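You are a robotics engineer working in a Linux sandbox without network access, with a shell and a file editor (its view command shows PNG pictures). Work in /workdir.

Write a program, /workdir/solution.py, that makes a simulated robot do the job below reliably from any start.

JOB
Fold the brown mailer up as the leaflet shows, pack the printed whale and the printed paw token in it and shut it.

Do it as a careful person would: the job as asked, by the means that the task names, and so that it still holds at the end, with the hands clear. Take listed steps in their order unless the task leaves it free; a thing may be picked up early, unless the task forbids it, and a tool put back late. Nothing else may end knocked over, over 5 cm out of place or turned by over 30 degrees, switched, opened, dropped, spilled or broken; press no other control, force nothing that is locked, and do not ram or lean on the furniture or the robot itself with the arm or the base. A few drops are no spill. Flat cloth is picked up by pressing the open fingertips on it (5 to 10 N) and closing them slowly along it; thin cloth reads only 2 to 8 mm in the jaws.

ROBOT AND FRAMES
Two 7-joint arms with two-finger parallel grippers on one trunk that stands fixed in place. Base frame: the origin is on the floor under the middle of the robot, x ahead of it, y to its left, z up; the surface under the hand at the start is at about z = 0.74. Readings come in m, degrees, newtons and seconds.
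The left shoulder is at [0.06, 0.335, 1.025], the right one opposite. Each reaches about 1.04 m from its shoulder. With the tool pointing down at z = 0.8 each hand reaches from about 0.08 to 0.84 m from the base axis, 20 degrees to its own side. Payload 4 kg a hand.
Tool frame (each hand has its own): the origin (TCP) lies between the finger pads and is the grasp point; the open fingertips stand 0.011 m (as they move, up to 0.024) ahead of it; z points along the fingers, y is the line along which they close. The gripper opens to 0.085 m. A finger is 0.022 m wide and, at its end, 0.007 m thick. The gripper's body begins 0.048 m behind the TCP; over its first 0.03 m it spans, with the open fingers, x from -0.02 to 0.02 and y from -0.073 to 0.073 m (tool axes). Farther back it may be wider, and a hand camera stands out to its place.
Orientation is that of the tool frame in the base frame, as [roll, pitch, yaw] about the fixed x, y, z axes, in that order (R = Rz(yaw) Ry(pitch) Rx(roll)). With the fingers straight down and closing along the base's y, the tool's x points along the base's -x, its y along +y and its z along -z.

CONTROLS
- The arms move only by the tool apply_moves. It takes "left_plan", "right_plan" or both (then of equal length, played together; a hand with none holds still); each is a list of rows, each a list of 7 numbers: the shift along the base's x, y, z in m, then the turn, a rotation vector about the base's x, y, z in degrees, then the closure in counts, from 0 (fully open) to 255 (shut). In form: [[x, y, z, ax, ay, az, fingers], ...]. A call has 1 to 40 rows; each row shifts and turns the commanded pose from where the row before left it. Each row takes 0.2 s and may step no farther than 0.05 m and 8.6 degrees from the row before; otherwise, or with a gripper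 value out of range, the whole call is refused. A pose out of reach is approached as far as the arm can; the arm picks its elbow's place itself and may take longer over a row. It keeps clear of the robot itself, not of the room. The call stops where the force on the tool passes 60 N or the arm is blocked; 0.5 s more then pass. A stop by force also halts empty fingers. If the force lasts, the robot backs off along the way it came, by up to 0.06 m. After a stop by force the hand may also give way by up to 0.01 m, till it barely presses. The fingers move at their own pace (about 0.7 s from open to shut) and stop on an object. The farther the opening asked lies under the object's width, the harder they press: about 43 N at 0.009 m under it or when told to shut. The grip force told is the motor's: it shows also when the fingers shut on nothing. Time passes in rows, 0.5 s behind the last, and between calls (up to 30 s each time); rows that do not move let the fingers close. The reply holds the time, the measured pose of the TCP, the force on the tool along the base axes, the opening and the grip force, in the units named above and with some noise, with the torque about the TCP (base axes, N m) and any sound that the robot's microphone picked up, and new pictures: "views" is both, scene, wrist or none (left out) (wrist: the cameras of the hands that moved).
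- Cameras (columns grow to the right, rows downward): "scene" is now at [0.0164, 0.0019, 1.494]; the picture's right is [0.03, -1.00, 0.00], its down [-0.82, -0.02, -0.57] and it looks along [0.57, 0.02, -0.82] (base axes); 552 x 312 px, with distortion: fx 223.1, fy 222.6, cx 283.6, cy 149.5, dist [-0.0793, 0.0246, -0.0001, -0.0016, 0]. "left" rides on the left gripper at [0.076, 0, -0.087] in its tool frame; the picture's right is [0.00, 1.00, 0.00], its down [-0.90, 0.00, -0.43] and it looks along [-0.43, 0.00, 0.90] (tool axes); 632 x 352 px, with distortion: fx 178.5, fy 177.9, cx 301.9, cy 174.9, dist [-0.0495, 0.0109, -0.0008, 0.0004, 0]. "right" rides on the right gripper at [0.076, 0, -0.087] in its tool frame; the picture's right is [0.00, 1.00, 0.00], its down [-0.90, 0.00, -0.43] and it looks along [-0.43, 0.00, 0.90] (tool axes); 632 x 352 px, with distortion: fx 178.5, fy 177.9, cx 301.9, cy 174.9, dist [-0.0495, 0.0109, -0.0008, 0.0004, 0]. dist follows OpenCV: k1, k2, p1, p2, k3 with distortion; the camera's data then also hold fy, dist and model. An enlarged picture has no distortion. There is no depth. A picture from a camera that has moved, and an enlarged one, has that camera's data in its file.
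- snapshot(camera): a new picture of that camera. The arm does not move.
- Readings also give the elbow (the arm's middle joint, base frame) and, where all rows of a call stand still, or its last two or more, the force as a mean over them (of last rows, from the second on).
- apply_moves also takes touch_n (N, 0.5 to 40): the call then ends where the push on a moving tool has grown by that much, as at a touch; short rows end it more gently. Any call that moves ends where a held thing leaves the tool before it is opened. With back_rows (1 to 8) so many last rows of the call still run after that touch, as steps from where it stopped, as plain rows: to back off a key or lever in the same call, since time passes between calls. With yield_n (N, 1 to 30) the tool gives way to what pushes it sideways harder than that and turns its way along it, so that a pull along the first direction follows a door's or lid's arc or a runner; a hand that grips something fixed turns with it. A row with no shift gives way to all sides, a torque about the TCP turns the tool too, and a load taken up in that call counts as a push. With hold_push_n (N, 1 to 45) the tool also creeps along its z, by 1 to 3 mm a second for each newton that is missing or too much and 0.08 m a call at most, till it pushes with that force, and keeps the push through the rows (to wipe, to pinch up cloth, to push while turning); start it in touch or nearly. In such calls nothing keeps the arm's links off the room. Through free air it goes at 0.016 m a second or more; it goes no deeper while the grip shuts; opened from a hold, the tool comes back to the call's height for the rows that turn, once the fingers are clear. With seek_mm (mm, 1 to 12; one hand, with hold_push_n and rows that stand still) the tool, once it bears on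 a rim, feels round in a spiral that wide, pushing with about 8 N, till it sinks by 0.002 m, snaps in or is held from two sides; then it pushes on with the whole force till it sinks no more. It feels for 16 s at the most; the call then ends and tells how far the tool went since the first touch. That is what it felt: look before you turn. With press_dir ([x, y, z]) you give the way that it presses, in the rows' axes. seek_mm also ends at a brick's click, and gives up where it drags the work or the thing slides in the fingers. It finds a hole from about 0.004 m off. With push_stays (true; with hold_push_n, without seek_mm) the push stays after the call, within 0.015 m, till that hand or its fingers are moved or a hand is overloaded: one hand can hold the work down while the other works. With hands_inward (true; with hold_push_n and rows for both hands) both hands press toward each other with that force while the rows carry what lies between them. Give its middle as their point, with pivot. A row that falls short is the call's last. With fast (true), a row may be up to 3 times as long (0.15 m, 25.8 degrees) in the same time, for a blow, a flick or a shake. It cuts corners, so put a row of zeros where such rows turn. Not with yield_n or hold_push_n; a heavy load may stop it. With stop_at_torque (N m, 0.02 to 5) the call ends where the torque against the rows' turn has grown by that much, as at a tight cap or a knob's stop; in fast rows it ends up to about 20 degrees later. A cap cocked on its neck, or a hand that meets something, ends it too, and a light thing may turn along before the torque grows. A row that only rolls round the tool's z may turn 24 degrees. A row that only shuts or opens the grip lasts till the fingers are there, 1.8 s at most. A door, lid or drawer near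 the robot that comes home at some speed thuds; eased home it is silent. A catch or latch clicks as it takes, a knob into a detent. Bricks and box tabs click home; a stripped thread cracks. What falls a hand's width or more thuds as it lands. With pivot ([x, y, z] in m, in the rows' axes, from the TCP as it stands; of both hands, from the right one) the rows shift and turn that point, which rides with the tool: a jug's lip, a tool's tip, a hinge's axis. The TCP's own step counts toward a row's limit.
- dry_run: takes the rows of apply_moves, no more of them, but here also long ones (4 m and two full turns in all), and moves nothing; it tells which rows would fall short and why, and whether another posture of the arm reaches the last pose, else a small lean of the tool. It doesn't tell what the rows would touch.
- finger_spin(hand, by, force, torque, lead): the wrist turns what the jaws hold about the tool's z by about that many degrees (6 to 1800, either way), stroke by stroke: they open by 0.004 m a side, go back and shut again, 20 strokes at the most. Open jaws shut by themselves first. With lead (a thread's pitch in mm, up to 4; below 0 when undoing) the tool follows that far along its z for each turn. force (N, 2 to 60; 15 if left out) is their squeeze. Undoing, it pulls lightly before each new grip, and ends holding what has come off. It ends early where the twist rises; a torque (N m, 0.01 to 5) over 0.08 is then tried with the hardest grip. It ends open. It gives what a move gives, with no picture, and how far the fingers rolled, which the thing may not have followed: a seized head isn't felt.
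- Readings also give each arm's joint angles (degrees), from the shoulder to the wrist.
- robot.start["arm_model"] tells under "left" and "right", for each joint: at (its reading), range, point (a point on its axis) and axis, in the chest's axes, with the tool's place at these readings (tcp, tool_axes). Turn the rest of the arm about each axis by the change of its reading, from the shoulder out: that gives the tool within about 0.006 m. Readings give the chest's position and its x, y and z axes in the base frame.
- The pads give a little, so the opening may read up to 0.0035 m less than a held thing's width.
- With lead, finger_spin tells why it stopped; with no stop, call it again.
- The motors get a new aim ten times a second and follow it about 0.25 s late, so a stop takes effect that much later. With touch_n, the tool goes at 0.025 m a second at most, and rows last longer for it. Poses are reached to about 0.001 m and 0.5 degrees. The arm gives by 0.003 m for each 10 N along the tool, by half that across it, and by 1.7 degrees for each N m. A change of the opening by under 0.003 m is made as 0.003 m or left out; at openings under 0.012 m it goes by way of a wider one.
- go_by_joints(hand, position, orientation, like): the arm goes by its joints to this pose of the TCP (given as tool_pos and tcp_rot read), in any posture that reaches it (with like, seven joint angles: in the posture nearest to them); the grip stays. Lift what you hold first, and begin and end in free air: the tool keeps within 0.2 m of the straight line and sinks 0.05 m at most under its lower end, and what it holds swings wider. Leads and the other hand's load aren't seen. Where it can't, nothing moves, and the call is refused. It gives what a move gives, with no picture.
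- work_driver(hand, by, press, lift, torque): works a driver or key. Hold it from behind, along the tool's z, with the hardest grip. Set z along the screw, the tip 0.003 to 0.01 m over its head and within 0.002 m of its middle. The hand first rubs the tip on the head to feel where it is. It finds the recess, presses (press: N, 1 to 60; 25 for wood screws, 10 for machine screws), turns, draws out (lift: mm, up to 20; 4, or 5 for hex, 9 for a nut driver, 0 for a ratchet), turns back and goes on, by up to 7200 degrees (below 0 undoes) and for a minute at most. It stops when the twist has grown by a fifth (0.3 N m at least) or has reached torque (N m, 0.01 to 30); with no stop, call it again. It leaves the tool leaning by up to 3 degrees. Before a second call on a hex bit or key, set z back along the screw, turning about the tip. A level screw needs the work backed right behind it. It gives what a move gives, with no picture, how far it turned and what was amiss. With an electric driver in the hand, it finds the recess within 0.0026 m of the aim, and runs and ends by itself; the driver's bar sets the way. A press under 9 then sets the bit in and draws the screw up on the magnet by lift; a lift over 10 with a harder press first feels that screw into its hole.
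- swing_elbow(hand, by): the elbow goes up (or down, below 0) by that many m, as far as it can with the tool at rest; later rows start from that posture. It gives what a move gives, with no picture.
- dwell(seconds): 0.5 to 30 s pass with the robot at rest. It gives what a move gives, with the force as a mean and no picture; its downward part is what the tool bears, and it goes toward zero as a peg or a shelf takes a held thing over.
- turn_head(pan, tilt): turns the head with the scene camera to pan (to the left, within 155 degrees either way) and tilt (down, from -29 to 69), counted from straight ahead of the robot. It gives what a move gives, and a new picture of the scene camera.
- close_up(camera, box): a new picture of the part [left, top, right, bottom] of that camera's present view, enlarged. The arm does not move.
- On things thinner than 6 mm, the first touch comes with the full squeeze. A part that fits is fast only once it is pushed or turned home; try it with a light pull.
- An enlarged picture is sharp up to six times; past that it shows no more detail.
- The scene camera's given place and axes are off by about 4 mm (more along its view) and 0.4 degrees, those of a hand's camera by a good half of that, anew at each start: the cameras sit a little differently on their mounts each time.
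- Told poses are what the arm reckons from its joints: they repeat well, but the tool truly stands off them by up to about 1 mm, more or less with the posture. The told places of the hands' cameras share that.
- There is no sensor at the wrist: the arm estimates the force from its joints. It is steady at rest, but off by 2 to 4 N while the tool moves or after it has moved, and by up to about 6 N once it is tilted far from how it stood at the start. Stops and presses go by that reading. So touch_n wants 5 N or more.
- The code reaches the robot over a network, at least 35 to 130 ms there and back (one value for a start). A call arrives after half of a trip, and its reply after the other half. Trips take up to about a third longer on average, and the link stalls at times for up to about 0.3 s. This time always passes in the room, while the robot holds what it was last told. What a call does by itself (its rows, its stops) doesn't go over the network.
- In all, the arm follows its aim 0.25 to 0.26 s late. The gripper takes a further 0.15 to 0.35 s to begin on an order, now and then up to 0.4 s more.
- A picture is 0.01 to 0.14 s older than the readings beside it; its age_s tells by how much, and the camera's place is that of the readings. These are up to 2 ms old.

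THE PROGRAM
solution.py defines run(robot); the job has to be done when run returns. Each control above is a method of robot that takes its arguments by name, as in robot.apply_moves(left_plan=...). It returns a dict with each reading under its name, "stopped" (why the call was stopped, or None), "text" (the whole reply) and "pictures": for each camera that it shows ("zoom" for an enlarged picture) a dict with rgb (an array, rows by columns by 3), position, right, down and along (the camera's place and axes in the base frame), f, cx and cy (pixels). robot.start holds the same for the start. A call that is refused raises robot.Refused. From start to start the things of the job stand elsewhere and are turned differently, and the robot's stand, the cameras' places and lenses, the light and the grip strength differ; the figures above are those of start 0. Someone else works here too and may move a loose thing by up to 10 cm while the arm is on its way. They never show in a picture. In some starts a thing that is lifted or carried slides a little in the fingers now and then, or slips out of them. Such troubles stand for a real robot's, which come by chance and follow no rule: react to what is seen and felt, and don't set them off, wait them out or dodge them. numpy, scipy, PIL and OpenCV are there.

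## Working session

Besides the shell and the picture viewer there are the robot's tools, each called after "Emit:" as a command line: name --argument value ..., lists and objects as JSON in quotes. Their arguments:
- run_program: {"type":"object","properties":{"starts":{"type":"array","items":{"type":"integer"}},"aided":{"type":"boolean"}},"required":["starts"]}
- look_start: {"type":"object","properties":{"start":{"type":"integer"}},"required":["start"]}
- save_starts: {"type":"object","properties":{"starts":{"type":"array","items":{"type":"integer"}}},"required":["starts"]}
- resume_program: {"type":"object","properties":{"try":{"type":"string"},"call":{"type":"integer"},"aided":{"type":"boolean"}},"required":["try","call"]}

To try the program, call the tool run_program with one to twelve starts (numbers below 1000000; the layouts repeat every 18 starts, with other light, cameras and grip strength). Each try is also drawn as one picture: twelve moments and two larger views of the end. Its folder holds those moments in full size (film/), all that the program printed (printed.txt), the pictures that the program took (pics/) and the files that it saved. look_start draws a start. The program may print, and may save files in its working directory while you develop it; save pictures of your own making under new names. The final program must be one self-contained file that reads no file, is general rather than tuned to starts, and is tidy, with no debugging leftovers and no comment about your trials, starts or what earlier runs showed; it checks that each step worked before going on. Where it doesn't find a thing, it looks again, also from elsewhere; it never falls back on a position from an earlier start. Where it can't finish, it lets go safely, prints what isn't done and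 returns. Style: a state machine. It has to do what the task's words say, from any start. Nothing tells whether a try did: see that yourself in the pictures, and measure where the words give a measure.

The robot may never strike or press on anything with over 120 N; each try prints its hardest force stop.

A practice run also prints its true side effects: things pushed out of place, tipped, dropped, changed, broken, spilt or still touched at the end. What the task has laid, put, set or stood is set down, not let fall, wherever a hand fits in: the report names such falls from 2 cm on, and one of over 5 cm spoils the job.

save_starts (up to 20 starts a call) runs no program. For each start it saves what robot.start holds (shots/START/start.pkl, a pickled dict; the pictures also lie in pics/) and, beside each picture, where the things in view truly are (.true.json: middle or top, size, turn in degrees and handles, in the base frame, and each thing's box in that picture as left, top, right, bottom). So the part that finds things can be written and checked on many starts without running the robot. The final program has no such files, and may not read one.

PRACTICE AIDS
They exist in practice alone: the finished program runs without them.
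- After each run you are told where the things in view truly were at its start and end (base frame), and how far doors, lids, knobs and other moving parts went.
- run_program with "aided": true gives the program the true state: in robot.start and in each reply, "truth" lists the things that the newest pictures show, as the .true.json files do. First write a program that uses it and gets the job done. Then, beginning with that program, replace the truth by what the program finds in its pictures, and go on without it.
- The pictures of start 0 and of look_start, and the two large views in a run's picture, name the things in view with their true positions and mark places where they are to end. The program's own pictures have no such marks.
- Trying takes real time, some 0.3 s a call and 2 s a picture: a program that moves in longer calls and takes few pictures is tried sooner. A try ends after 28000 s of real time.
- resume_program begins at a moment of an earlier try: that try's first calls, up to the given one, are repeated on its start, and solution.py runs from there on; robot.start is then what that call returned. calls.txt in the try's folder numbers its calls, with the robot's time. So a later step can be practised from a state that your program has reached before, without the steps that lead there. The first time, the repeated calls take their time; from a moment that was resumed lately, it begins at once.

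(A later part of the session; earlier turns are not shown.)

```bash
cd /workdir; cat src/d_moves.py
```

```text
# ----------------------------------------------------------------------------------- folding

class Folder:
    """The handwork on the mailer. Each piece of it starts and ends with both hands parked."""

    def __init__(self, link, hands, eyes):
        self.link, self.hands, self.eyes = link, hands, eyes
        self.left, self.right = hands[1], hands[-1]
        self.clicked = set()

    @property
    def folds(self):
        return self.eyes.folds

    @staticmethod
    def way_in(hand, gap):
        """From the lookout to above the floor, in front of the standing lid."""
        s = hand.side
        return [tips_at((-30, 180 * s, 170), from_side(s, 70), gap),
                tips_at((-25, 40 * s, 120), from_front(84), gap)]

    def leave_tray(self, hand):
        hand.lift(100)
        hand.park(*self.way_in(hand, hand.aim.gap)[::-1])

    def slide(self, goal):
        """Drags the mailer to the goal under the open fingertips."""
        hand, start = self.left, self.link.frame
        # The card lags behind the fingertips, turns only while it travels, and swings when pulled sideways.
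        way = (np.array(goal) - start) * (1.09, 1.09, 0, 1.5)
        way[3] += 0.055 * way[1] * (self.folds['back'] < 50)
        bend = way / 2
        if np.hypot(*way[:2]) < 12 * max(1, min(5, abs(way[3]))):
            bend[0] += 40 if goal.x < self.eyes.edge + 70 else -30
        way[:2] += 3 * unit((way - bend)[:2])
        pose = resting(tips_at((0, 0, 0), from_front(82, max(0, -way[3]) - start.yaw), 85))
        hand.move(self.way_in(hand, 85)[0], pose.shifted(z=100), pose.shifted(z=30), still=2)
        if self.eyes.still_there(hand):
            hand.move(pose.shifted(z=6), still=1)
            hand.move(pose.shifted(z=-8), step=4, still=1)
            hand.move(*[start.pose_to_local(Frame(*(start + shift)).pose_to_base(pose.shifted(z=-8)))
                        for shift in (bend, way)], step=10, turn=2, still=1)
            self.link.frame = goal
        self.leave_tray(hand)

    # The front and back walls are raised with the front wall over the table's edge.

    @staticmethod
    def behind_lid(s, angle):
        """The fingertips behind the tuck flap, with the back wall at this angle."""
        return pushing('tuck', {'back': angle}, 226, 50 * s, from_side(s, 31.6, -10))

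    def hold_floor(self, force=35):
        pose = resting(tips_at((22, 0, 0), edgewise(-1, 62)))
        self.right.move(pose.shifted(z=90), pose.shifted(z=25))
        self.right.hold_down(pose, force)

    def lift_lid(self):
        """Tips the blank on the table's edge to get a finger under the lid, and creases it up."""
        left, right = self.left, self.right
        under = resting(tips_at((226, 50, 0), from_side(1, 31.6, -10)), 4)
        v = np.clip(-self.link.frame.y - 10, -50, 50)
        lever = resting(tips_at((-88, v, 0), from_front(45), 60))
        left.move(under.shifted(8, 60, 60), under.shifted(8, 60, 6))
        right.move(tips_at((-30, -120, 150), from_front(80, -30), 60), lever.shifted(z=70),
                   lever.shifted(z=6))
        right.move(lever.shifted(z=-11), step=3, still=1)
        left.move(under, step=15)
        right.move(lever.shifted(z=15), step=4)
        right.move(lever.shifted(z=60))
        self.hold_floor()
        left.move(*[self.behind_lid(1, a) for a in (15, 22, 30, 40, 50, 60, 74)], still=1)
        left.move(*[self.behind_lid(1, a) for a in (60, 45, 30, 22)], still=1)
        left.park(left.pose.shifted(0, 130, 30))
        right.lift(80)
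        right.park()

    def raise_front(self):
        """Lifts the front wall from below and folds it well past upright, for it springs back."""
        left, right = self.left, self.right
        R, v = from_front(55), np.clip(20 - self.link.frame.y, 0, 55)

        def lifting(angle):
            edge = outer_face('front', {'front': angle}, -107.5, v)
            return tips_at(edge + 16 * R[:, 2] + 11 * R[:, 0], R)

        def folding(angle):
            return pushing('front', {'front': angle}, -91, v, R)

        now = self.folds['front']
        path = [lifting(a) for a in (-3, 5, 15, 25, 35, 45) if a > now - 25]
        path += [folding(a) for a in (55, 65, 80, 95, 110, 125, 136, 145) if a > min(now - 25, 50)]
        way = [tips_at((0, 190, 150), from_front(90, 45)), tips_at((-90, v + 50, 100), from_front(70))]
        self.hold_floor()
        left.move(*way, path[0].shifted(-15, 0, 35))
        left.move(path[0].shifted(-15), path[0], step=15)
        left.move(*path[1:], still=1)
        self.link.wait(15)
        left.move(*[folding(a) for a in (125, 110, 95, 80, 65)], still=1)
        left.park(left.pose.shifted(z=60), *way[::-1])
        right.lift(80)
        right.park()

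    def raise_back(self):
        """Leans the lid over the floor, then walks the fingertips down to the back wall."""
        left, right = self.left, self.right
        high, low = from_side(1, 31.6, -10), tool_axes((-0.35, -0.55, -0.76), (0, -1, 1))

        def folding(angle, u, v, share):
            panel = 'tuck' if u > 203 else 'lid' if u > 108 else 'back'
            return pushing(panel, {'back': angle}, u, v, blend(high, low, share))

        # Half folded, the blank tips back on to its lid unless one hand or the other keeps it from that.
        path = [self.behind_lid(1, a) for a in np.linspace(max(self.folds['back'] - 12, 6), 100, 9)]
        tippy = self.folds['back'] < 50
        if tippy:
            self.hold_floor(15)
        left.move(path[0].shifted(0, 130, 30), *path[:2], still=1)
        if tippy:
            right.lift(50)
        pin = resting(tips_at((0, -165, 0), from_side(-1, 65), 55))
        right.move(pin.shifted(z=50), pin.shifted(z=25))
        right.hold_down(pin)
        left.move(*path[2:], still=1)
        left.move(*[folding(*at) for at in (
            (110, 226, 50, 0.3), (120, 215, 45, 0.6), (125, 190, 40, 1), (128, 160, 30, 1),
            (130, 130, 25, 1), (130, 94, 20, 1), (139, 94, 20, 1), (148, 94, 20, 1))], still=1)
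        self.link.wait(15)
        left.move(*[folding(*at) for at in (
            (135, 94, 20, 1), (120, 100, 20, 1), (105, 130, 25, 1), (92, 180, 40, 1),
            (80, 215, 50, 0.6))], self.behind_lid(1, 65), still=1)
        left.park(left.pose.shifted(v=130))
        right.lift(60)
        right.park()

    # From here on the mailer stands wholly on the table.

    def pin_floor(self, hand):
        pose = resting(tips_at((-8, 25 * hand.side, 0), from_front(86), 40))
        hand.move(*self.way_in(hand, 40), pose.shifted(z=80), pose.shifted(z=20))
        hand.hold_down(pose)

    def fold_ears(self, s):
        """Folds both ears of one side in, against their walls and back."""
        hand, holder = self.hands[s], self.hands[-s]
        self.pin_floor(holder)
        for wall, end in (('back', 1), ('front', -1)):
            ear = f'{SIDES[s]} {wall} ear'

            def folding(angle):
                R = from_side(s, 40, -end * np.interp(angle, (0, 60, 160), (8, 5, -14)))
                return resting(pushing(ear, {wall: 87, ear: angle}, 62 * end, 111 * s, R), 6.5)

            path = [folding(a) for a in (-25, 0, 20, 40, 60, 80, 100, 120, 140, 168)]
            hand.move(path[0].shifted(0, 35 * s, 45), path[0].shifted(0, 35 * s, 15), *path, still=30)
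            hand.move(*path[-2:3:-1], path[4].shifted(0, 35 * s, 15), still=1)
        tidy = tips_at((0, 70 * s, 14), from_side(s, 40), 36)
        hand.move(tidy.shifted(0, 50 * s, 5), tidy, tidy.shifted(0, 50 * s, 5), step=15, still=1)
        hand.park()
        self.leave_tray(holder)

    def square_back(self):
        """Pushes the back wall upright again, so that its ears lie within the side walls."""
        hand, holder = self.right, self.left
        self.pin_floor(holder)
        start = min(self.folds['back'] - 15, 60)
        path = [self.behind_lid(-1, a) for a in np.linspace(start, 94, 5)]
        hand.move(path[0].shifted(0, -110, 20), *path, still=5)
        hand.move(*[self.behind_lid(-1, a) for a in (85, 75, 65)], step=4, still=1)
        hand.park(hand.pose.shifted(v=-130))
        self.leave_tray(holder)

    def roll_side(self, s):
        """Raises a side wall, rolls it over the ears and presses its tabs into their slots."""
        hand, holder = self.hands[s], self.hands[-s]
        outer, top, inner = (f'{SIDES[s]} {name}' for name in ('outer', 'top', 'inner'))

        def rolling(wall, roll=11, lean=58, gap=0):
            over = min(90, max(roll / 2, roll - 10))
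            return pushing(inner, {outer: wall, top: over, inner: roll - over}, -15, 191 * s,
                           edgewise(s, 90 - lean), gap, -s if gap else 0)

        def raising(wall, lean=58, gap=80):
            return pushing(outer, {outer: wall}, -15, 124 * s, edgewise(s, 90 - lean), gap, s)

        def pinching(angle, reach, height, clear):
            inside = outer_face(inner, {outer: 90, top: 90, inner: angle}, -5, s * (149 + reach))
            span = inside - (-5, s * (84.5 + clear), height)
            lean = np.degrees(np.arctan2(span[2], abs(span[1])))
            return tips_at(inside - span / 2, edgewise(s, 90 - lean), np.linalg.norm(span))

        def astride(gap, height):
            return tips_at((-5, s * (84.7 - max(gap, 10) / 2), height), from_front(), gap)

        if self.folds[top] < 20:
            under = resting(tips_at((-15, 191 * s, 0), edgewise(s, 32)), 4)
            way = [under.shifted(z=150, back=20), under.shifted(0, 32 * s, 48), under.shifted(0, 32 * s, 8)]
            rise = [rolling(a) for a in (10, 20, 30, 45, 60, 75, 90)]
            roll = [rolling(90, *at) for at in ((12, 58, 8), (20, 56, 30), (30, 52, 55), (50, 45, 70), (70, 36, 68))]
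        else:
            # A flap that is creased already would curl up, so the lower finger lifts the outer wall itself.
            under = resting(raising(30), 10)
            way = [under.shifted(z=90, back=90), under.shifted(back=80), under.shifted(back=50)]
            rise = [raising(a) for a in (35, 45, 60, 75, 90)]
            roll = [raising(90, 45, 74), raising(90, 34, 68)]

        # The holder takes the front wall and tips the tray, which lifts the flap off the table.
        around = tips_at((-54, -28 * s, 37), from_side(-s, 60), 64)
        held = tips_at((-49, -28 * s, 37), from_side(-s, 60)).shifted(back=-0.5)
        hand.move(*way)
        holder.move(around.shifted(z=110, back=20), around.shifted(back=50), around)
        holder.move(held, step=3, still=4)
        holder.move(held.turned((s, 0, 0), 10, np.array([0, -84 * s, 0])), turn=2, still=1)
        hand.move(under, step=12)
        holder.move(held.shifted(z=-1), turn=2, still=1)

        clicks = self.link.clicks
        hand.move(*rise, still=1)
        hand.move(*roll, rolling(90, 90, 27, 62), step=8, still=2)
        hand.move(pinching(15, 40, 33, 2), pinching(30, 40, 28, 0), pinching(45, 42, 23, 0),
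                  astride(35, 19), astride(28, 19), step=4, still=2)
        hand.move(astride(24, 20), astride(20, 22), astride(16, 24), step=1.5, still=2)
        hand.move(astride(13, 25), astride(8, 23), step=1.5, still=5)
        hand.move(astride(8, 13), step=1.5, still=2)

        # Pinched hard, pushed down and rocked, the inner wall creeps down till its tabs click in.
        hand.grip(3)
        for _ in range(4):
            hand.press(35)
            pinch = hand.pose._replace(R=from_front())
            if self.link.clicks > clicks:
                break
            hand.move(*[pinch.turned((s, 0, 0), tilt, pinch.shifted(z=-24).p) for tilt in (-6, 6, -6, 6, 0)],
                      turn=2, still=1)
        hand.move(pinch.shifted(z=9), step=3)
        hand.grip(30)
        hand.lift(55)
        on_top = tips_at((-5, 78.5 * s, WALL_TOP), from_front())
        hand.move(on_top.shifted(z=12).opened(30))
        hand.grip(0, still=4)
        hand.feel_down(on_top)
        hand.press(30, rows=8)
        if self.link.clicks > clicks:
            self.clicked.add(s)
        hand.lift(60)
        hand.park(tips_at((-30, 170 * s, 150), from_front(90, 30 * s)))
        holder.grip(40)
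        holder.lift(20, back=70)
        holder.park()

    # The lid's flaps.

    def hold_lid(self):
        around = tips_at((50, -58, 100), from_side(-1, 20)).opened(50)
        self.right.move(around.shifted(back=130), around, still=1)
        self.right.grip(0, still=5)

    def release_lid(self):
        self.right.grip(40)
        self.right.lift(0, back=110)
        self.right.park()

    def hold_rim(self):
        """The left hand pins the tray by its side wall, outside the way of the lid."""
        pose = tips_at((-2, 88.5, 61.4), from_side(-1, 108.5), 52)
        self.left.move(*[tips_at((-10, 230, 200), from_front(90, yaw), 52) for yaw in (90, 180, 270)],
                       pose.shifted(z=10, back=50))
        self.left.hold_down(pose)

    def release_rim(self):
        self.left.lift(40, back=20)
        self.left.park(*[tips_at((-10, 230, 200), from_front(90, yaw), 52) for yaw in (270, 180, 90)])

    def fold_tuck(self):
        """Creases the tuck flap only briefly: its spring is what holds the lid shut."""
        def folding(angle):
            return pushing('tuck', {**TRAY, 'tuck': angle}, 238, -15, from_front())

        way = [tips_at((0, 190, 260), from_side(1, 70)), tips_at((50, 20, 260), from_front())]
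        self.hold_lid()
        self.left.move(*way, folding(-20).shifted(z=60), folding(-20))
        self.left.move(*[folding(a) for a in (0, 20, 40, 60, 80, 100, 138)], still=1)
        self.left.move(*[folding(a) for a in (100, 80, 60, 40)], still=1)
        self.left.lift(40)
        self.left.park(*way[::-1])
        self.release_lid()

    def fold_wing(self, s):
        """Folds a wing in so far that it springs back to just inside square."""
        hand, wing = self.hands[s], f'{SIDES[s]} wing'
        most, give = (163, 0) if s > 0 else (160, 9)

        def folding(angle):
            R = from_side(s, 20, -np.interp(angle, (0, 60, 160), (8, 5, -16)))
            lid = give * cs(angle)[0] * (angle > 5)
            return pushing(wing, {**TRAY, 'lid': lid, wing: angle}, 156, 108 * s, R)

        self.hold_lid() if s > 0 else self.hold_rim()
        path = [folding(a) for a in (-25, 0, 20, 40, 60, 80, 100, 120, most)]
        hand.move(path[0].shifted(-20, 65 * s, 60), path[0].shifted(0, 45 * s, 10), *path, still=30)
        hand.move(*path[-2:3:-1], path[4].shifted(0, 45 * s, 10), still=1)
        hand.park()
        self.release_lid() if s > 0 else self.release_rim()

    def shut(self):
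        """Tips the lid with the jaws astride it, pinches the tuck flap in and pushes it home."""
        hand = self.right

        def astride(angle, down, gap=85):
            on_lid = outer_face('lid', {**TRAY, 'back': 91.3, 'lid': angle}, 202.5 - down, -36)
            return tips_at(on_lid - (gap / 2, 0, 0), from_side(-1, 90), gap)

        self.hold_rim()
        hand.move(tips_at((0, -170, 260), from_side(-1, 90), 85), astride(-8, 14).shifted(z=70),
                  astride(-8, 14), still=1)
        if hand.move(*[astride(a, 14) for a in (0, 12, 24, 36, 48)], step=8, still=1, touch_n=12):
            raise Trouble('a wing catches on the side wall')
        hand.move(*[astride(48, 14, gap) for gap in (75, 65, 53)], step=3, still=3)
        hand.move(astride(48, 25, 53), astride(48, 36, 53), astride(48, 42, 50), astride(48, 47, 46),
                  step=2, still=3)
        hand.move(*[astride(*at, 46) for at in ((56, 47), (66, 47), (72, 36), (79, 24), (87, 19),
                                                (94, 19))], step=3, still=1)
        self.link.wait(10)
        hand.move(*[astride(a, 19, 46) for a in (90, 85, 80, 70)], step=1, still=1)
        hand.lift(60)
        hand.park()
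        self.release_rim()


# ----------------------------------------------------------------------------------- packing

class Packer:
    """Picks the printed things up from the table and sets them down."""

    def __init__(self, link, hands, eyes):
        self.link, self.hands, self.eyes = link, hands, eyes

    def grip_yaw(self, thing, hand):
        """The hand's yaw for the grip: along the whale, or where the fingers have most room."""
        frame, seen = self.link.frame, self.eyes.things[thing]
        if thing is WHALE:
            return seen.yaw - frame.yaw
        near = frame.to_local(self.eyes.clutter) - frame.to_local(seen.place)

        def room(yaw):
            return clearance(near @ rotation(UP, yaw), [(-22, 22, -66, 66)]) - 0.05 * abs(yaw)

        return max(hand.side * np.arange(0, 180, 15), key=room)

    @staticmethod
    def way_round(hand, now, yaw):
        """Yaws that lead from now to this yaw the way that keeps the last joint within its range."""
        joint = hand.read('joint angles')[6]
        goal = np.clip(wrap(joint - hand.side * (yaw - now)), -168, 168)
        return np.linspace(now, now + hand.side * (joint - goal), 4)

    def pick(self, thing):
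        """Grips the thing and lifts it. Returns the hand, now unturned, and the grip's height."""
        if thing not in self.eyes.things:
            self.eyes.search_table()
        if thing not in self.eyes.things:
            raise Trouble(f'the {thing.name} is not in sight')
        frame = self.link.frame
        place = frame.to_local(self.eyes.things[thing].place)
        hand = self.hands[1 if place[1] > 0 else -1]
        gap, yaw = thing.width + 26, hand.side * 90

        def above(height, yaw):
            return tips_at((*place[:2], height), from_front(90, yaw), gap)

        # Look from above, turn, and look again from close by till the thing is seen to lie still.
        hand.move(above(130, yaw), still=2)
        for height in (70, 40, 40, 40):
            before, place = place, frame.to_local(self.eyes.find_from_hand(thing, hand).place)
            yaws = self.way_round(hand, yaw, self.grip_yaw(thing, hand))
            if hand.pose.p[2] < 80 and np.linalg.norm(place - before) < 4 and abs(yaws[-1] - yaw) < 8:
                break
            yaw = yaws[-1]
            hand.move(*[above(max(height, 80 * (abs(yaw - yaws[0]) > 20)), y) for y in yaws],
                      above(height, yaw), still=2)
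            hand.resync()
        else:
            raise Trouble(f'the {thing.name} does not lie still')

        grasp = resting(above(0, yaw)._replace(gap=thing.width), 3).opened(gap)
        if hand.move(grasp.shifted(z=20), grasp, step=5, still=1, touch_n=10):
            raise Trouble(f'the fingers land on the {thing.name}')
        hand.grip(0, still=5)
        if hand.width < 10:
            raise Trouble(f'the fingers miss the {thing.name}')
        hand.carrying = True
        hand.move(hand.pose.shifted(z=12), step=6)
        return hand, yaw, grasp.p[2]

    @staticmethod
    def set_down(hand, pose):
        """Lowers the thing till it rests and lets go. Returns False if it catches high up."""
        if not hand.move(pose.shifted(z=6), step=5, touch_n=7):
            hand.move(pose.shifted(z=-2), step=2, still=1, touch_n=6)
        if hand.pose.p[2] > pose.p[2] + 20:
            return False
        hand.carrying = False
        hand.grip(hand.width + 9, still=4)
        return True

    def pack(self, thing):
        hand, yaw, height = self.pick(thing)
        u, v = thing.slot
        start = hand.pose
        way = [start.shifted(z=20), *[Pose(start.p + 30 * UP, from_front(90, y))
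                                      for y in np.linspace(yaw, 30 * hand.side, 4)]]
        way.append(Pose(np.array([u, 160 * hand.side, height + 85]), from_front(84)))
        hand.move(*way[:-1], step=15)
        hand.move(way[-1], step=25)
        # The hand leans away from the lid, and its links away from the side wall.
        R = rotation((1, 0, 0), 13 * np.sign(v)) @ from_front(84)
        for shift in (0, -7, 7, -13, 13):
            pose = Pose(np.array([u + shift, v, height + CARD + 2]), R)
            hand.move(pose.shifted(z=80), step=25, still=2)
            if self.set_down(hand, pose):
                break
            hand.move(hand.pose.shifted(z=height + 85 - hand.pose.p[2]), step=15)
        else:
            hand.move(*way[::-1], step=20)
            self.set_down(hand, start.shifted(z=-12))
            raise Trouble(f'the {thing.name} does not go into the tray')
        self.eyes.put(thing, self.link.frame.to_base((u + shift, v, 0)))
        hand.lift(100)
        hand.park(*Folder.way_in(hand, hand.aim.gap)[::-1])


def clearance(points, boxes, enough=25):
    """How far the points stay from the boxes (u from, u to, v from, v to); below zero inside."""
    gaps = [np.max([u0 - points[:, 0], points[:, 0] - u1, v0 - points[:, 1], points[:, 1] - v1], 0)
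            for u0, u1, v0, v1 in boxes]
    return np.concatenate([[enough], *gaps]).min()
```

```bash
cd /workdir; cat src/e_job.py src/z_hook.py; cat dev/ed.py dev/sum.py dev/lg.py dev/v.py; ls runs | tail -30
```

```text
# ----------------------------------------------------------------------------- state machine

OVER_EDGE = 53
EDGE_ROOM = [(-52, 52, -212, 212), (-110, 258, -125, 125), (195, 275, 0, 210)]
BENCH_ROOM = [(-55, 55, -212, 212), (-60, 25, -295, 295), (20, 115, -205, 205)]


class Step(NamedTuple):
    """A state: its aim, its action, the check that ends it, the hinges it works and their likely angles."""
    aim: str
    act: object
    done: object
    hinges: tuple = ()
    outcomes: tuple = ({},)
    tries: int = 3


class Job:
    def __init__(self, robot):
        self.link = Link(robot)
        self.hands = {s: Hand(self.link, s) for s in SIDES}
        self.eyes = Eyes(self.link, self.hands)
        self.folder = Folder(self.link, self.hands, self.eyes)
        self.packer = Packer(self.link, self.hands, self.eyes)

    def steps(self):
        fold, eyes = self.folder, self.eyes

        def crease(aim, act, hinges, least, usual):
            return Step(aim, act, lambda: all(eyes.folds[name] >= least for name in hinges), hinges,
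                        (dict.fromkeys(hinges, usual),))

        def ears(s):
            return crease(f'fold the {SIDES[s]} ears in', lambda: fold.fold_ears(s),
                          [f'{SIDES[s]} {wall} ear' for wall in ('front', 'back')], 78, 95)

        def side(s):
            parts = [f'{SIDES[s]} {part}' for part in ('outer', 'top', 'inner')]
            outcomes = [dict(zip(parts, angles)) for angles in ((90, 92, 87), (33, 40, 45), (5, 5, 5))]
            return Step(f'roll the {SIDES[s]} wall over', lambda: fold.roll_side(s),
                        lambda: s in fold.clicked and eyes.folds[parts[0]] > 82, parts[:1], outcomes, 4)

        def wing(s):
            return crease(f'fold the {SIDES[s]} wing in', lambda: fold.fold_wing(s), [f'{SIDES[s]} wing'], 88, 94)

        def pack(thing):
            return Step(f'pack the {thing.name}', lambda: self.packer.pack(thing),
                        lambda: eyes.packed(thing), tries=6)

        return [
            Step('find the things', eyes.survey, lambda: len(eyes.things) == len(FINDERS)),
            Step('slide the blank to the edge', lambda: fold.slide(self.edge_stand()),
                 lambda: self.stands_at(self.edge_stand(), 4, 3), tries=6),
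            crease('lift the lid', fold.lift_lid, ['back'], 12, 30),
            Step('raise the front wall', fold.raise_front, lambda: eyes.folds['front'] >= 78, ['front'],
                 [{'front': 85, 'floor': 0}, {'front': 85, 'floor': 28}]),
            Step('raise the back wall', fold.raise_back, lambda: eyes.folds['back'] >= 76, ['back'],
                 [{'back': 83, 'floor': 0}]),
            Step('slide the mailer back', lambda: fold.slide(self.bench_stand()),
                 lambda: self.stands_at(self.bench_stand(), 12, 3), tries=6),
            ears(1), ears(-1),
            crease('square the back wall', fold.square_back, ['back'], 80, 84),
            side(1), side(-1),
            pack(WHALE), pack(TOKEN),
            crease('crease the tuck flap', fold.fold_tuck, ['tuck'], 45, 60),
            wing(1), wing(-1),
            Step('shut the lid', fold.shut, lambda: eyes.folds['lid'] > 86, ['lid'],
                 [{'lid': 90, 'tuck': 88}, {'lid': 40, 'tuck': 65}])]

    def choose_stand(self, x, room, sideways):
        """The place at this x that leaves the most room round the mailer and the hands' lanes."""
        others = np.vstack([self.eyes.clutter, *(seen.cover for seen in self.eyes.things.values())])
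        stands = [Frame(x, y, self.link.frame.z) for y in range(-sideways, sideways + 1, 10)]
        return max(stands, key=lambda stand: clearance(stand.to_local(others), room) - 0.05 * abs(stand.y))

    def edge_stand(self):
        return self.choose_stand(self.eyes.edge + OVER_EDGE, EDGE_ROOM, 50)

    def bench_stand(self):
        return self.choose_stand(max(465, self.eyes.edge + 85), BENCH_ROOM, 110)

    def stands_at(self, goal, distance, angle):
        frame = self.link.frame
        return abs(frame.x - goal.x) < distance and abs(frame.y - goal.y) < 16 and abs(frame.yaw) < angle

    def back_off(self):
        """Sets down what is carried, lets go and takes both hands out of the work."""
        for hand in self.hands.values():
            hand.resync()
            with suppress(Trouble):
                if hand.carrying:
                    hand.move(hand.pose.shifted(z=22 - hand.pose.p[2]), step=5, touch_n=7)
            hand.carrying = False
            with suppress(Trouble):
                if hand.read('grip_force') > 5 and hand.width > 0.5:
                    hand.grip(hand.width + 12)
        for hand in self.hands.values():
            if np.linalg.norm(hand.pose.p - hand.lookout().p) > 30:
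                with suppress(Trouble):
                    hand.lift(10, back=60)
                with suppress(Trouble):
                    hand.lift(max(0, 270 - hand.pose.p[2]))
                    hand.move(hand.pose._replace(p=hand.lookout().p + 60 * UP))
                with suppress(Trouble):
                    hand.by_joints(hand.lookout())
                    hand.park()

    def run(self):
        steps = self.steps()
        state = tries = 0
        while state < len(steps):
            step = steps[state]
            if step.done():
                state, tries = state + 1, 0
                continue
            if tries == step.tries:
                print('Not done:', '; '.join(left.aim for left in steps[state:]))
                return
            tries += 1
            try:
                step.act()
            except Trouble as trouble:
                print(f'{step.aim}: {trouble}')
                self.back_off()
            if step.act != self.eyes.survey:
                with suppress(Trouble):
                    self.eyes.look(step.hinges, step.outcomes)
        print('The mailer is folded, packed and shut.')


def run(robot):
    Job(robot).run()


# ===================== development hook
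import pickle, os, sys, time, traceback
np.set_printoptions(precision=1, suppress=True, linewidth=220)
NAMES = {'front wall': 'front', 'back wall': 'back', 'lid': 'lid', 'tuck flap': 'tuck'}
for _s in ('left', 'right'):
    for _a, _b in (('front ear', 'front ear'), ('back ear', 'back ear'), ('outer wall', 'outer'), ('wall top', 'top'), ('inner wall', 'inner'), ('lid wing', 'wing')):
        NAMES[f'{_s} {_a}'] = f'{_s} {_b}'
def _short(n): return ''.join(w[0] for w in n.split()).upper() if ' ' in n else n[:2].upper()
class _Dev:
    def __init__(s): s.T = {}; s.n = 0; s.log = []; s.pics = []; s.step = ''; s.fresh = set()
    def note(s, r):
        s.fresh = set()
        for t in r.get('truth') or []:
            n = t['name'].replace('brown mailer ', ''); s.T[n] = t; s.fresh.add(n)
    def folds(s): return {NAMES[n]: t['now'] for n, t in s.T.items() if n in NAMES}
    def text(s, fresh=True):
        o = ' '.join(f"{_short(NAMES[n])}={s.T[n]['now']:.0f}" for n in NAMES if n in s.T and abs(s.T[n]['now']) >= 1.5 and (n in s.fresh or not fresh))
        m = s.T.get('brown mailer')
        return o + (f" M({m['centre'][0]*1000:.0f},{m['centre'][1]*1000:.0f},{m['centre'][2]*1000:.0f},{m['yaw']+90:.0f},t{m['tilt']})" if m else '')
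    def keep(s, tag, cam, pic, link):
        s.pics.append(dict(tag=tag, step=s.step, cam=cam, n=s.n, pic=pic, T=dict(s.T), fresh=set(s.fresh), folds=s.folds(), frame=tuple(link.frame),
                           tools={h: (link.reading[h + '_tool_pos'], link.reading[h + '_tcp_rot'], link.reading[h + '_grip_width']) for h in ('left', 'right')}))
    def state(s, eyes):
        f = eyes.link.frame; o = f"#{s.n} t{eyes.link.reading['t']:.0f} {s.step[:22]}:"
        if s.T:
            q = s.folds(); m = s.T['brown mailer']; tf = Frame(m['centre'][0] * 1000, m['centre'][1] * 1000, 740, m['yaw'] + 90)
            o += ' ' + s.text(False) + f" | err {(np.array(f) - tf)[[0, 1, 3]]} " + ' '.join(f"{_short(n)}{eyes.folds[n] - a:+.0f}" for n, a in q.items() if abs(eyes.folds[n] - a) > 4)
            if OPT.get('truth'):
                if f.distance(tf) > 2.5 or abs(f.yaw - tf.yaw) > 1.5: eyes.link.frame = tf
                eyes.folds.update(q)
            for th, n in ((WHALE, 'printed whale'), (TOKEN, 'printed paw token')):
                if n not in s.T: continue
                t = s.T[n]; p = np.array([t['centre'][0] * 1000, t['centre'][1] * 1000, 740])
                if th is WHALE: p[:2] -= 15 * np.array(cs(t['yaw']))
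                e = np.linalg.norm(eyes.things[th].place - p) if th in eyes.things else 999
                if e > 8: o += f' {th.name}!{e:.0f}'
                if 'pack' in s.step: o += f" {n[8]}{tf.to_local(np.array(t['centre']) * 1000).round()}y{t['yaw']:.0f}t{t['tilt']}"
                if OPT.get('truth') and e > 8 and th in eyes.things: eyes.things[th] = eyes.things[th]._replace(place=p)
        else:
            o += ' ' + ' '.join(f"{_short(n)}={a:.0f}" for n, a in eyes.folds.items() if abs(a) > 4) + f" M{np.array(f)[[0, 1, 3]].round()}"
        o = re.sub(r' +', ' ', o + f" fit{getattr(eyes, 'fit', 0):.2f}"); s.log.append(o); s.out(o)
    def out(s, text):
        if OPT.get('print', 1): print(text)
    def save(s):
        open('log.txt', 'w').write('\n'.join(s.log) + '\n')
        pickle.dump(s.pics, open('pics.pkl', 'wb'))
DEV = _Dev()
_call = Link.call
def _logged(self, control, **a):
    r = _call(self, control, **a); DEV.n += 1; DEV.note(r)
    fr = sys._getframe(1); names = []
    while fr and len(names) < 3:
        if fr.f_code.co_name not in ('move', 'call', '<lambda>', 'run', '_logged', '_run', 'act'): names.append(f'{fr.f_code.co_name}:{fr.f_lineno}')
        fr = fr.f_back
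    line = f"#{DEV.n} t{r.get('t', 0):.0f} {'<'.join(names[:2])}"
    for h in ('left', 'right'):
        if h + '_plan' in a or a.get('hand') == h:
            p = self.frame.to_local(np.array(r[h + '_tool_pos']) * 1000)
            line += f" {h[0].upper()}{p.round()} F{np.round(r[h + '_force'])} w{r[h + '_grip_width']*1000:.1f} J{np.round(r[h + '_joint angles']).astype(int)}"
    known = ('t:', 'left_', 'right_', 'chest', 'head', 'truth', 'stops so far')
    if control not in ('close_up', 'snapshot'):
        extra = [l[:170] for l in r['text'].split('\n') if l and not l.startswith(known) and 'joints allow' not in l]
        if extra: line += ' || ' + ' / '.join(extra).replace('the force on the tool changed by as much as was asked; the commanded pose now lies on the row', 'touch')
        if any('reach' in l or 'limit' in l for l in extra): print(re.sub(r' +', ' ', line)[:330])
    DEV.log.append(re.sub(r' +', ' ', line + ' > ' + DEV.text()))
    return r
Link.call = _logged
_view = Eyes.view
def _kept(self, camera, picture, centre):
    DEV.keep(sys._getframe(2).f_code.co_name, camera, picture, self.link); DEV.pics[-1].update(mount=self.mounts[camera], belief=dict(self.folds), centre=np.array(centre), edge=self.edge)
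    return _view(self, camera, picture, centre)
Eyes.view = _kept
_look = Eyes.look
def _looked(self, *a):
    n = len(DEV.pics); _look(self, *a); DEV.pics[n]['creases'] = a; DEV.state(self)
Eyes.look = _looked
_survey = Eyes.survey
def _surveyed(self):
    _survey(self); DEV.state(self); DEV.out(f'edge {self.edge:.1f} z {self.link.frame.z:.1f}')
Eyes.survey = _surveyed
_steps = Job.steps
def _named(self):
    def wrap_(st):
        def act():
            DEV.step = st.aim; DEV.log.append('== ' + st.aim); st.act()
        if st.aim.startswith('find'): DEV.step = st.aim; return st
        return st._replace(act=act, tries=min(st.tries, OPT.get('tries', 9)) if st.aim[:4] not in ('slid', 'pack') else st.tries)
    out = [wrap_(st) for st in _steps(self)]
    return out[OPT.get('first', 0):OPT.get('last')]
Job.steps = _named
def run(robot):
    DEV.note(robot.start); t0 = time.time()
    try:
        job = Job(robot)
        if 'setup' in OPT: OPT['setup'](job)
        job.run()
    except Exception: print(traceback.format_exc()[-900:])
    finally: DEV.save(); print(f'real {time.time() - t0:.0f}s')
OPT = {}
def resumed(first, last=None, mounts=None, edge=381, folds=None):
    """continue the state machine in a resumed try"""
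    def setup(job):
        e, link = job.eyes, job.link
        for cam in ('scene', 'left', 'right'):
            e.wide[cam] = link.call('snapshot', camera=cam)['pictures'][cam], e.tool_pose(cam)
        m = DEV.T['brown mailer']; link.frame = Frame(m['centre'][0] * 1000, m['centre'][1] * 1000, 740, m['yaw'] + 90)
        e.folds.update(folds or {}); e.folds.update(DEV.folds()); e.edge = edge
        if mounts: e.mounts = {k: np.array(v) for k, v in mounts.items()}
        e.look()
    _init = Link.__init__
    def init(self, robot):
        _init(self, robot); self.reading.setdefault('pictures', {})
        if 'left_tool_pos' not in self.reading: self.reading.update(robot.dwell(seconds=0.5))
        self.reading['pictures'] = {}
    Link.__init__ = init
    OPT.update(first=first, last=last, setup=setup)

def experiment(fn, **kw):
    """resume, then run fn(job, show) alone"""
    resumed(99, **kw); first = OPT['setup']
    def setup(job):
        first(job)
        def show(tag, hand, *names):
            q = DEV.folds(); m = DEV.T['brown mailer']
            print(re.sub(r' +', ' ', f"{tag} {job.link.frame.to_local(hand.measured().p)} F{np.round(hand.read('force'))} w{hand.width:.1f} g{hand.read('grip_force'):.0f} " + ' '.join(f'{q[n]:.1f}' for n in names) + f" S{sum(q[n] for n in names):.1f} z{m['centre'][2]*1000:.0f} c{job.link.clicks}"))
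        fn(job, show)
    OPT['setup'] = setup
def cut(s, a, b, new):
    i=s.index(a); j=s.index(b, i); return s[:i]+new+s[j:]
def rep(s, a, b):
    assert a in s, a; return s.replace(a, b)
class edit:
    def __init__(self, name): self.p=f'/workdir/src/{name}.py'; self.s=open(self.p).read()
    def rep(self, a, b): self.s=rep(self.s,a,b); return self
    def cut(self, a, b, new): self.s=cut(self.s,a,b,new); return self
    def save(self): open(self.p,'w').write(self.s)
#!/usr/bin/env python3
"""sum.py RUN: one line per state, only the folds that changed"""
import sys, glob, re
for d in sorted(glob.glob(f'/workdir/runs/{sys.argv[1]}*')):
    print('=====', d.split('/')[-1]); last = {}
    try: lines = open(d + '/log.txt').read().split('\n')
    except Exception: continue
    for l in lines:
        if re.search(r'fit-?\d', l):
            head, _, tail = l.partition('|'); seen = {}
            def f(m):
                k = m.group(1); seen[k] = seen.get(k, 0) + 1
                if k == 'LI' and 'LO=' not in head[:m.start()]: k = 'LID'
                v = float(m.group(2)); o = last.get(k, 0); last[k] = v
                return f' {k}={v:.0f}' if abs(v - o) > 2 else ''
            head = re.sub(r' ([A-Z]{2,3})=(-?[\d.]+)', f, head)
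            head = re.sub(r'M\((\d+),(-?\d+),\d+,(-?\d+),t0\)', r'M\1,\2,\3', head)
            head = re.sub(r'#(\d+) t\d+ ', r'\1 ', head).replace(' the ', ' ')
            m = re.search(r'err \[([^\]]*)\]', tail)
            if m and max(abs(float(x)) for x in m.group(1).split()) < 1.5: tail = tail.replace(m.group(0), '')
            tail = re.sub(r' (LI|LT|RI|RT)[+-]\d+', '', tail)
            print(re.sub(r' +', ' ', head + tail.replace('fit0.', 'f')))
        elif 'moved' in l or 'force' in l.split('||')[-1] and '||' in l or 'thud' in l or 'blocked' in l: print('   !', l[:40], l.split('||')[-1][:110])
#!/usr/bin/env python3
"""lg.py RUN STEPWORD KEYS [J]: compact log of steps whose name has the word"""
import sys, glob, re
runs = sorted(glob.glob('/workdir/runs/*')); d = runs[-1] if sys.argv[1] == 'last' else sorted(glob.glob(f'/workdir/runs/{sys.argv[1]}*'))[-1]
keys = sys.argv[3].split(',') if len(sys.argv) > 3 else []; on = False
for l in open(d + '/log.txt').read().split('\n'):
    if l.startswith('=='): on = re.search(sys.argv[2], l)
    if not on or 'close_up:' in l: continue
    l = re.sub(r' ([A-Z]{2,3})=-?[\d.]+', lambda m: m.group(0) if m.group(1) in keys else '', l)
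    if len(sys.argv) < 5: l = re.sub(r' J\[[^\]]*\]', '', l)
    l = re.sub(r'<[^ ]*', '', l).replace('. ', ' ').replace('.]', ']').replace('[ ', '[').replace("stopped in row", 'row').replace("'s line, as far along as the tool got", '')
    print(l[:220])
import pickle, glob, sys
exec(open('/workdir/src/a_geo.py').read())
np.set_printoptions(precision=1, suppress=True, linewidth=200)
def load(run): return pickle.load(open((glob.glob(f'/workdir/runs/{run}/pics.pkl') + glob.glob(f'/workdir/runs/{run}*/pics.pkl'))[0], 'rb'))
def tframe(rec):
    T = rec['T']; m = T['brown mailer']; yaw = m['yaw'] + 90
    a, b = (np.array(T[f'{s} outer wall']['pivot']) * 1000 for s in ('left', 'right'))
    if 'left inner wall' in rec['fresh'] and 'right inner wall' in rec['fresh'] and abs(T['left outer wall']['now']) < 3 and abs(T['right outer wall']['now']) < 3:
        a, b = (np.array(T[f'{s} inner wall']['centre']) * 1000 for s in ('left', 'right')); y2 = np.degrees(np.arctan2(-(a - b)[0], (a - b)[1])); yaw = float(np.clip(y2, yaw - .5, yaw + .5))
    return Frame(m['centre'][0] * 1000, m['centre'][1] * 1000, 740, yaw)
for _f in ('c1_view','c2_fit'): exec(open(f'/workdir/src/{_f}.py').read())
037_start0
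038_start0
039_start16
040_start16
041_start16
042_start12
042_start13
042_start2
042_start8
042_start9
043_start0
044_start0
045_start0
046_start0
047_start0
048_start0
049_start0
050_start0
051_start1
051_start12
051_start15
051_start16
051_start5
051_start8
052_start1
052_start15
052_start16
052_start5
052_start8
052_start9
```

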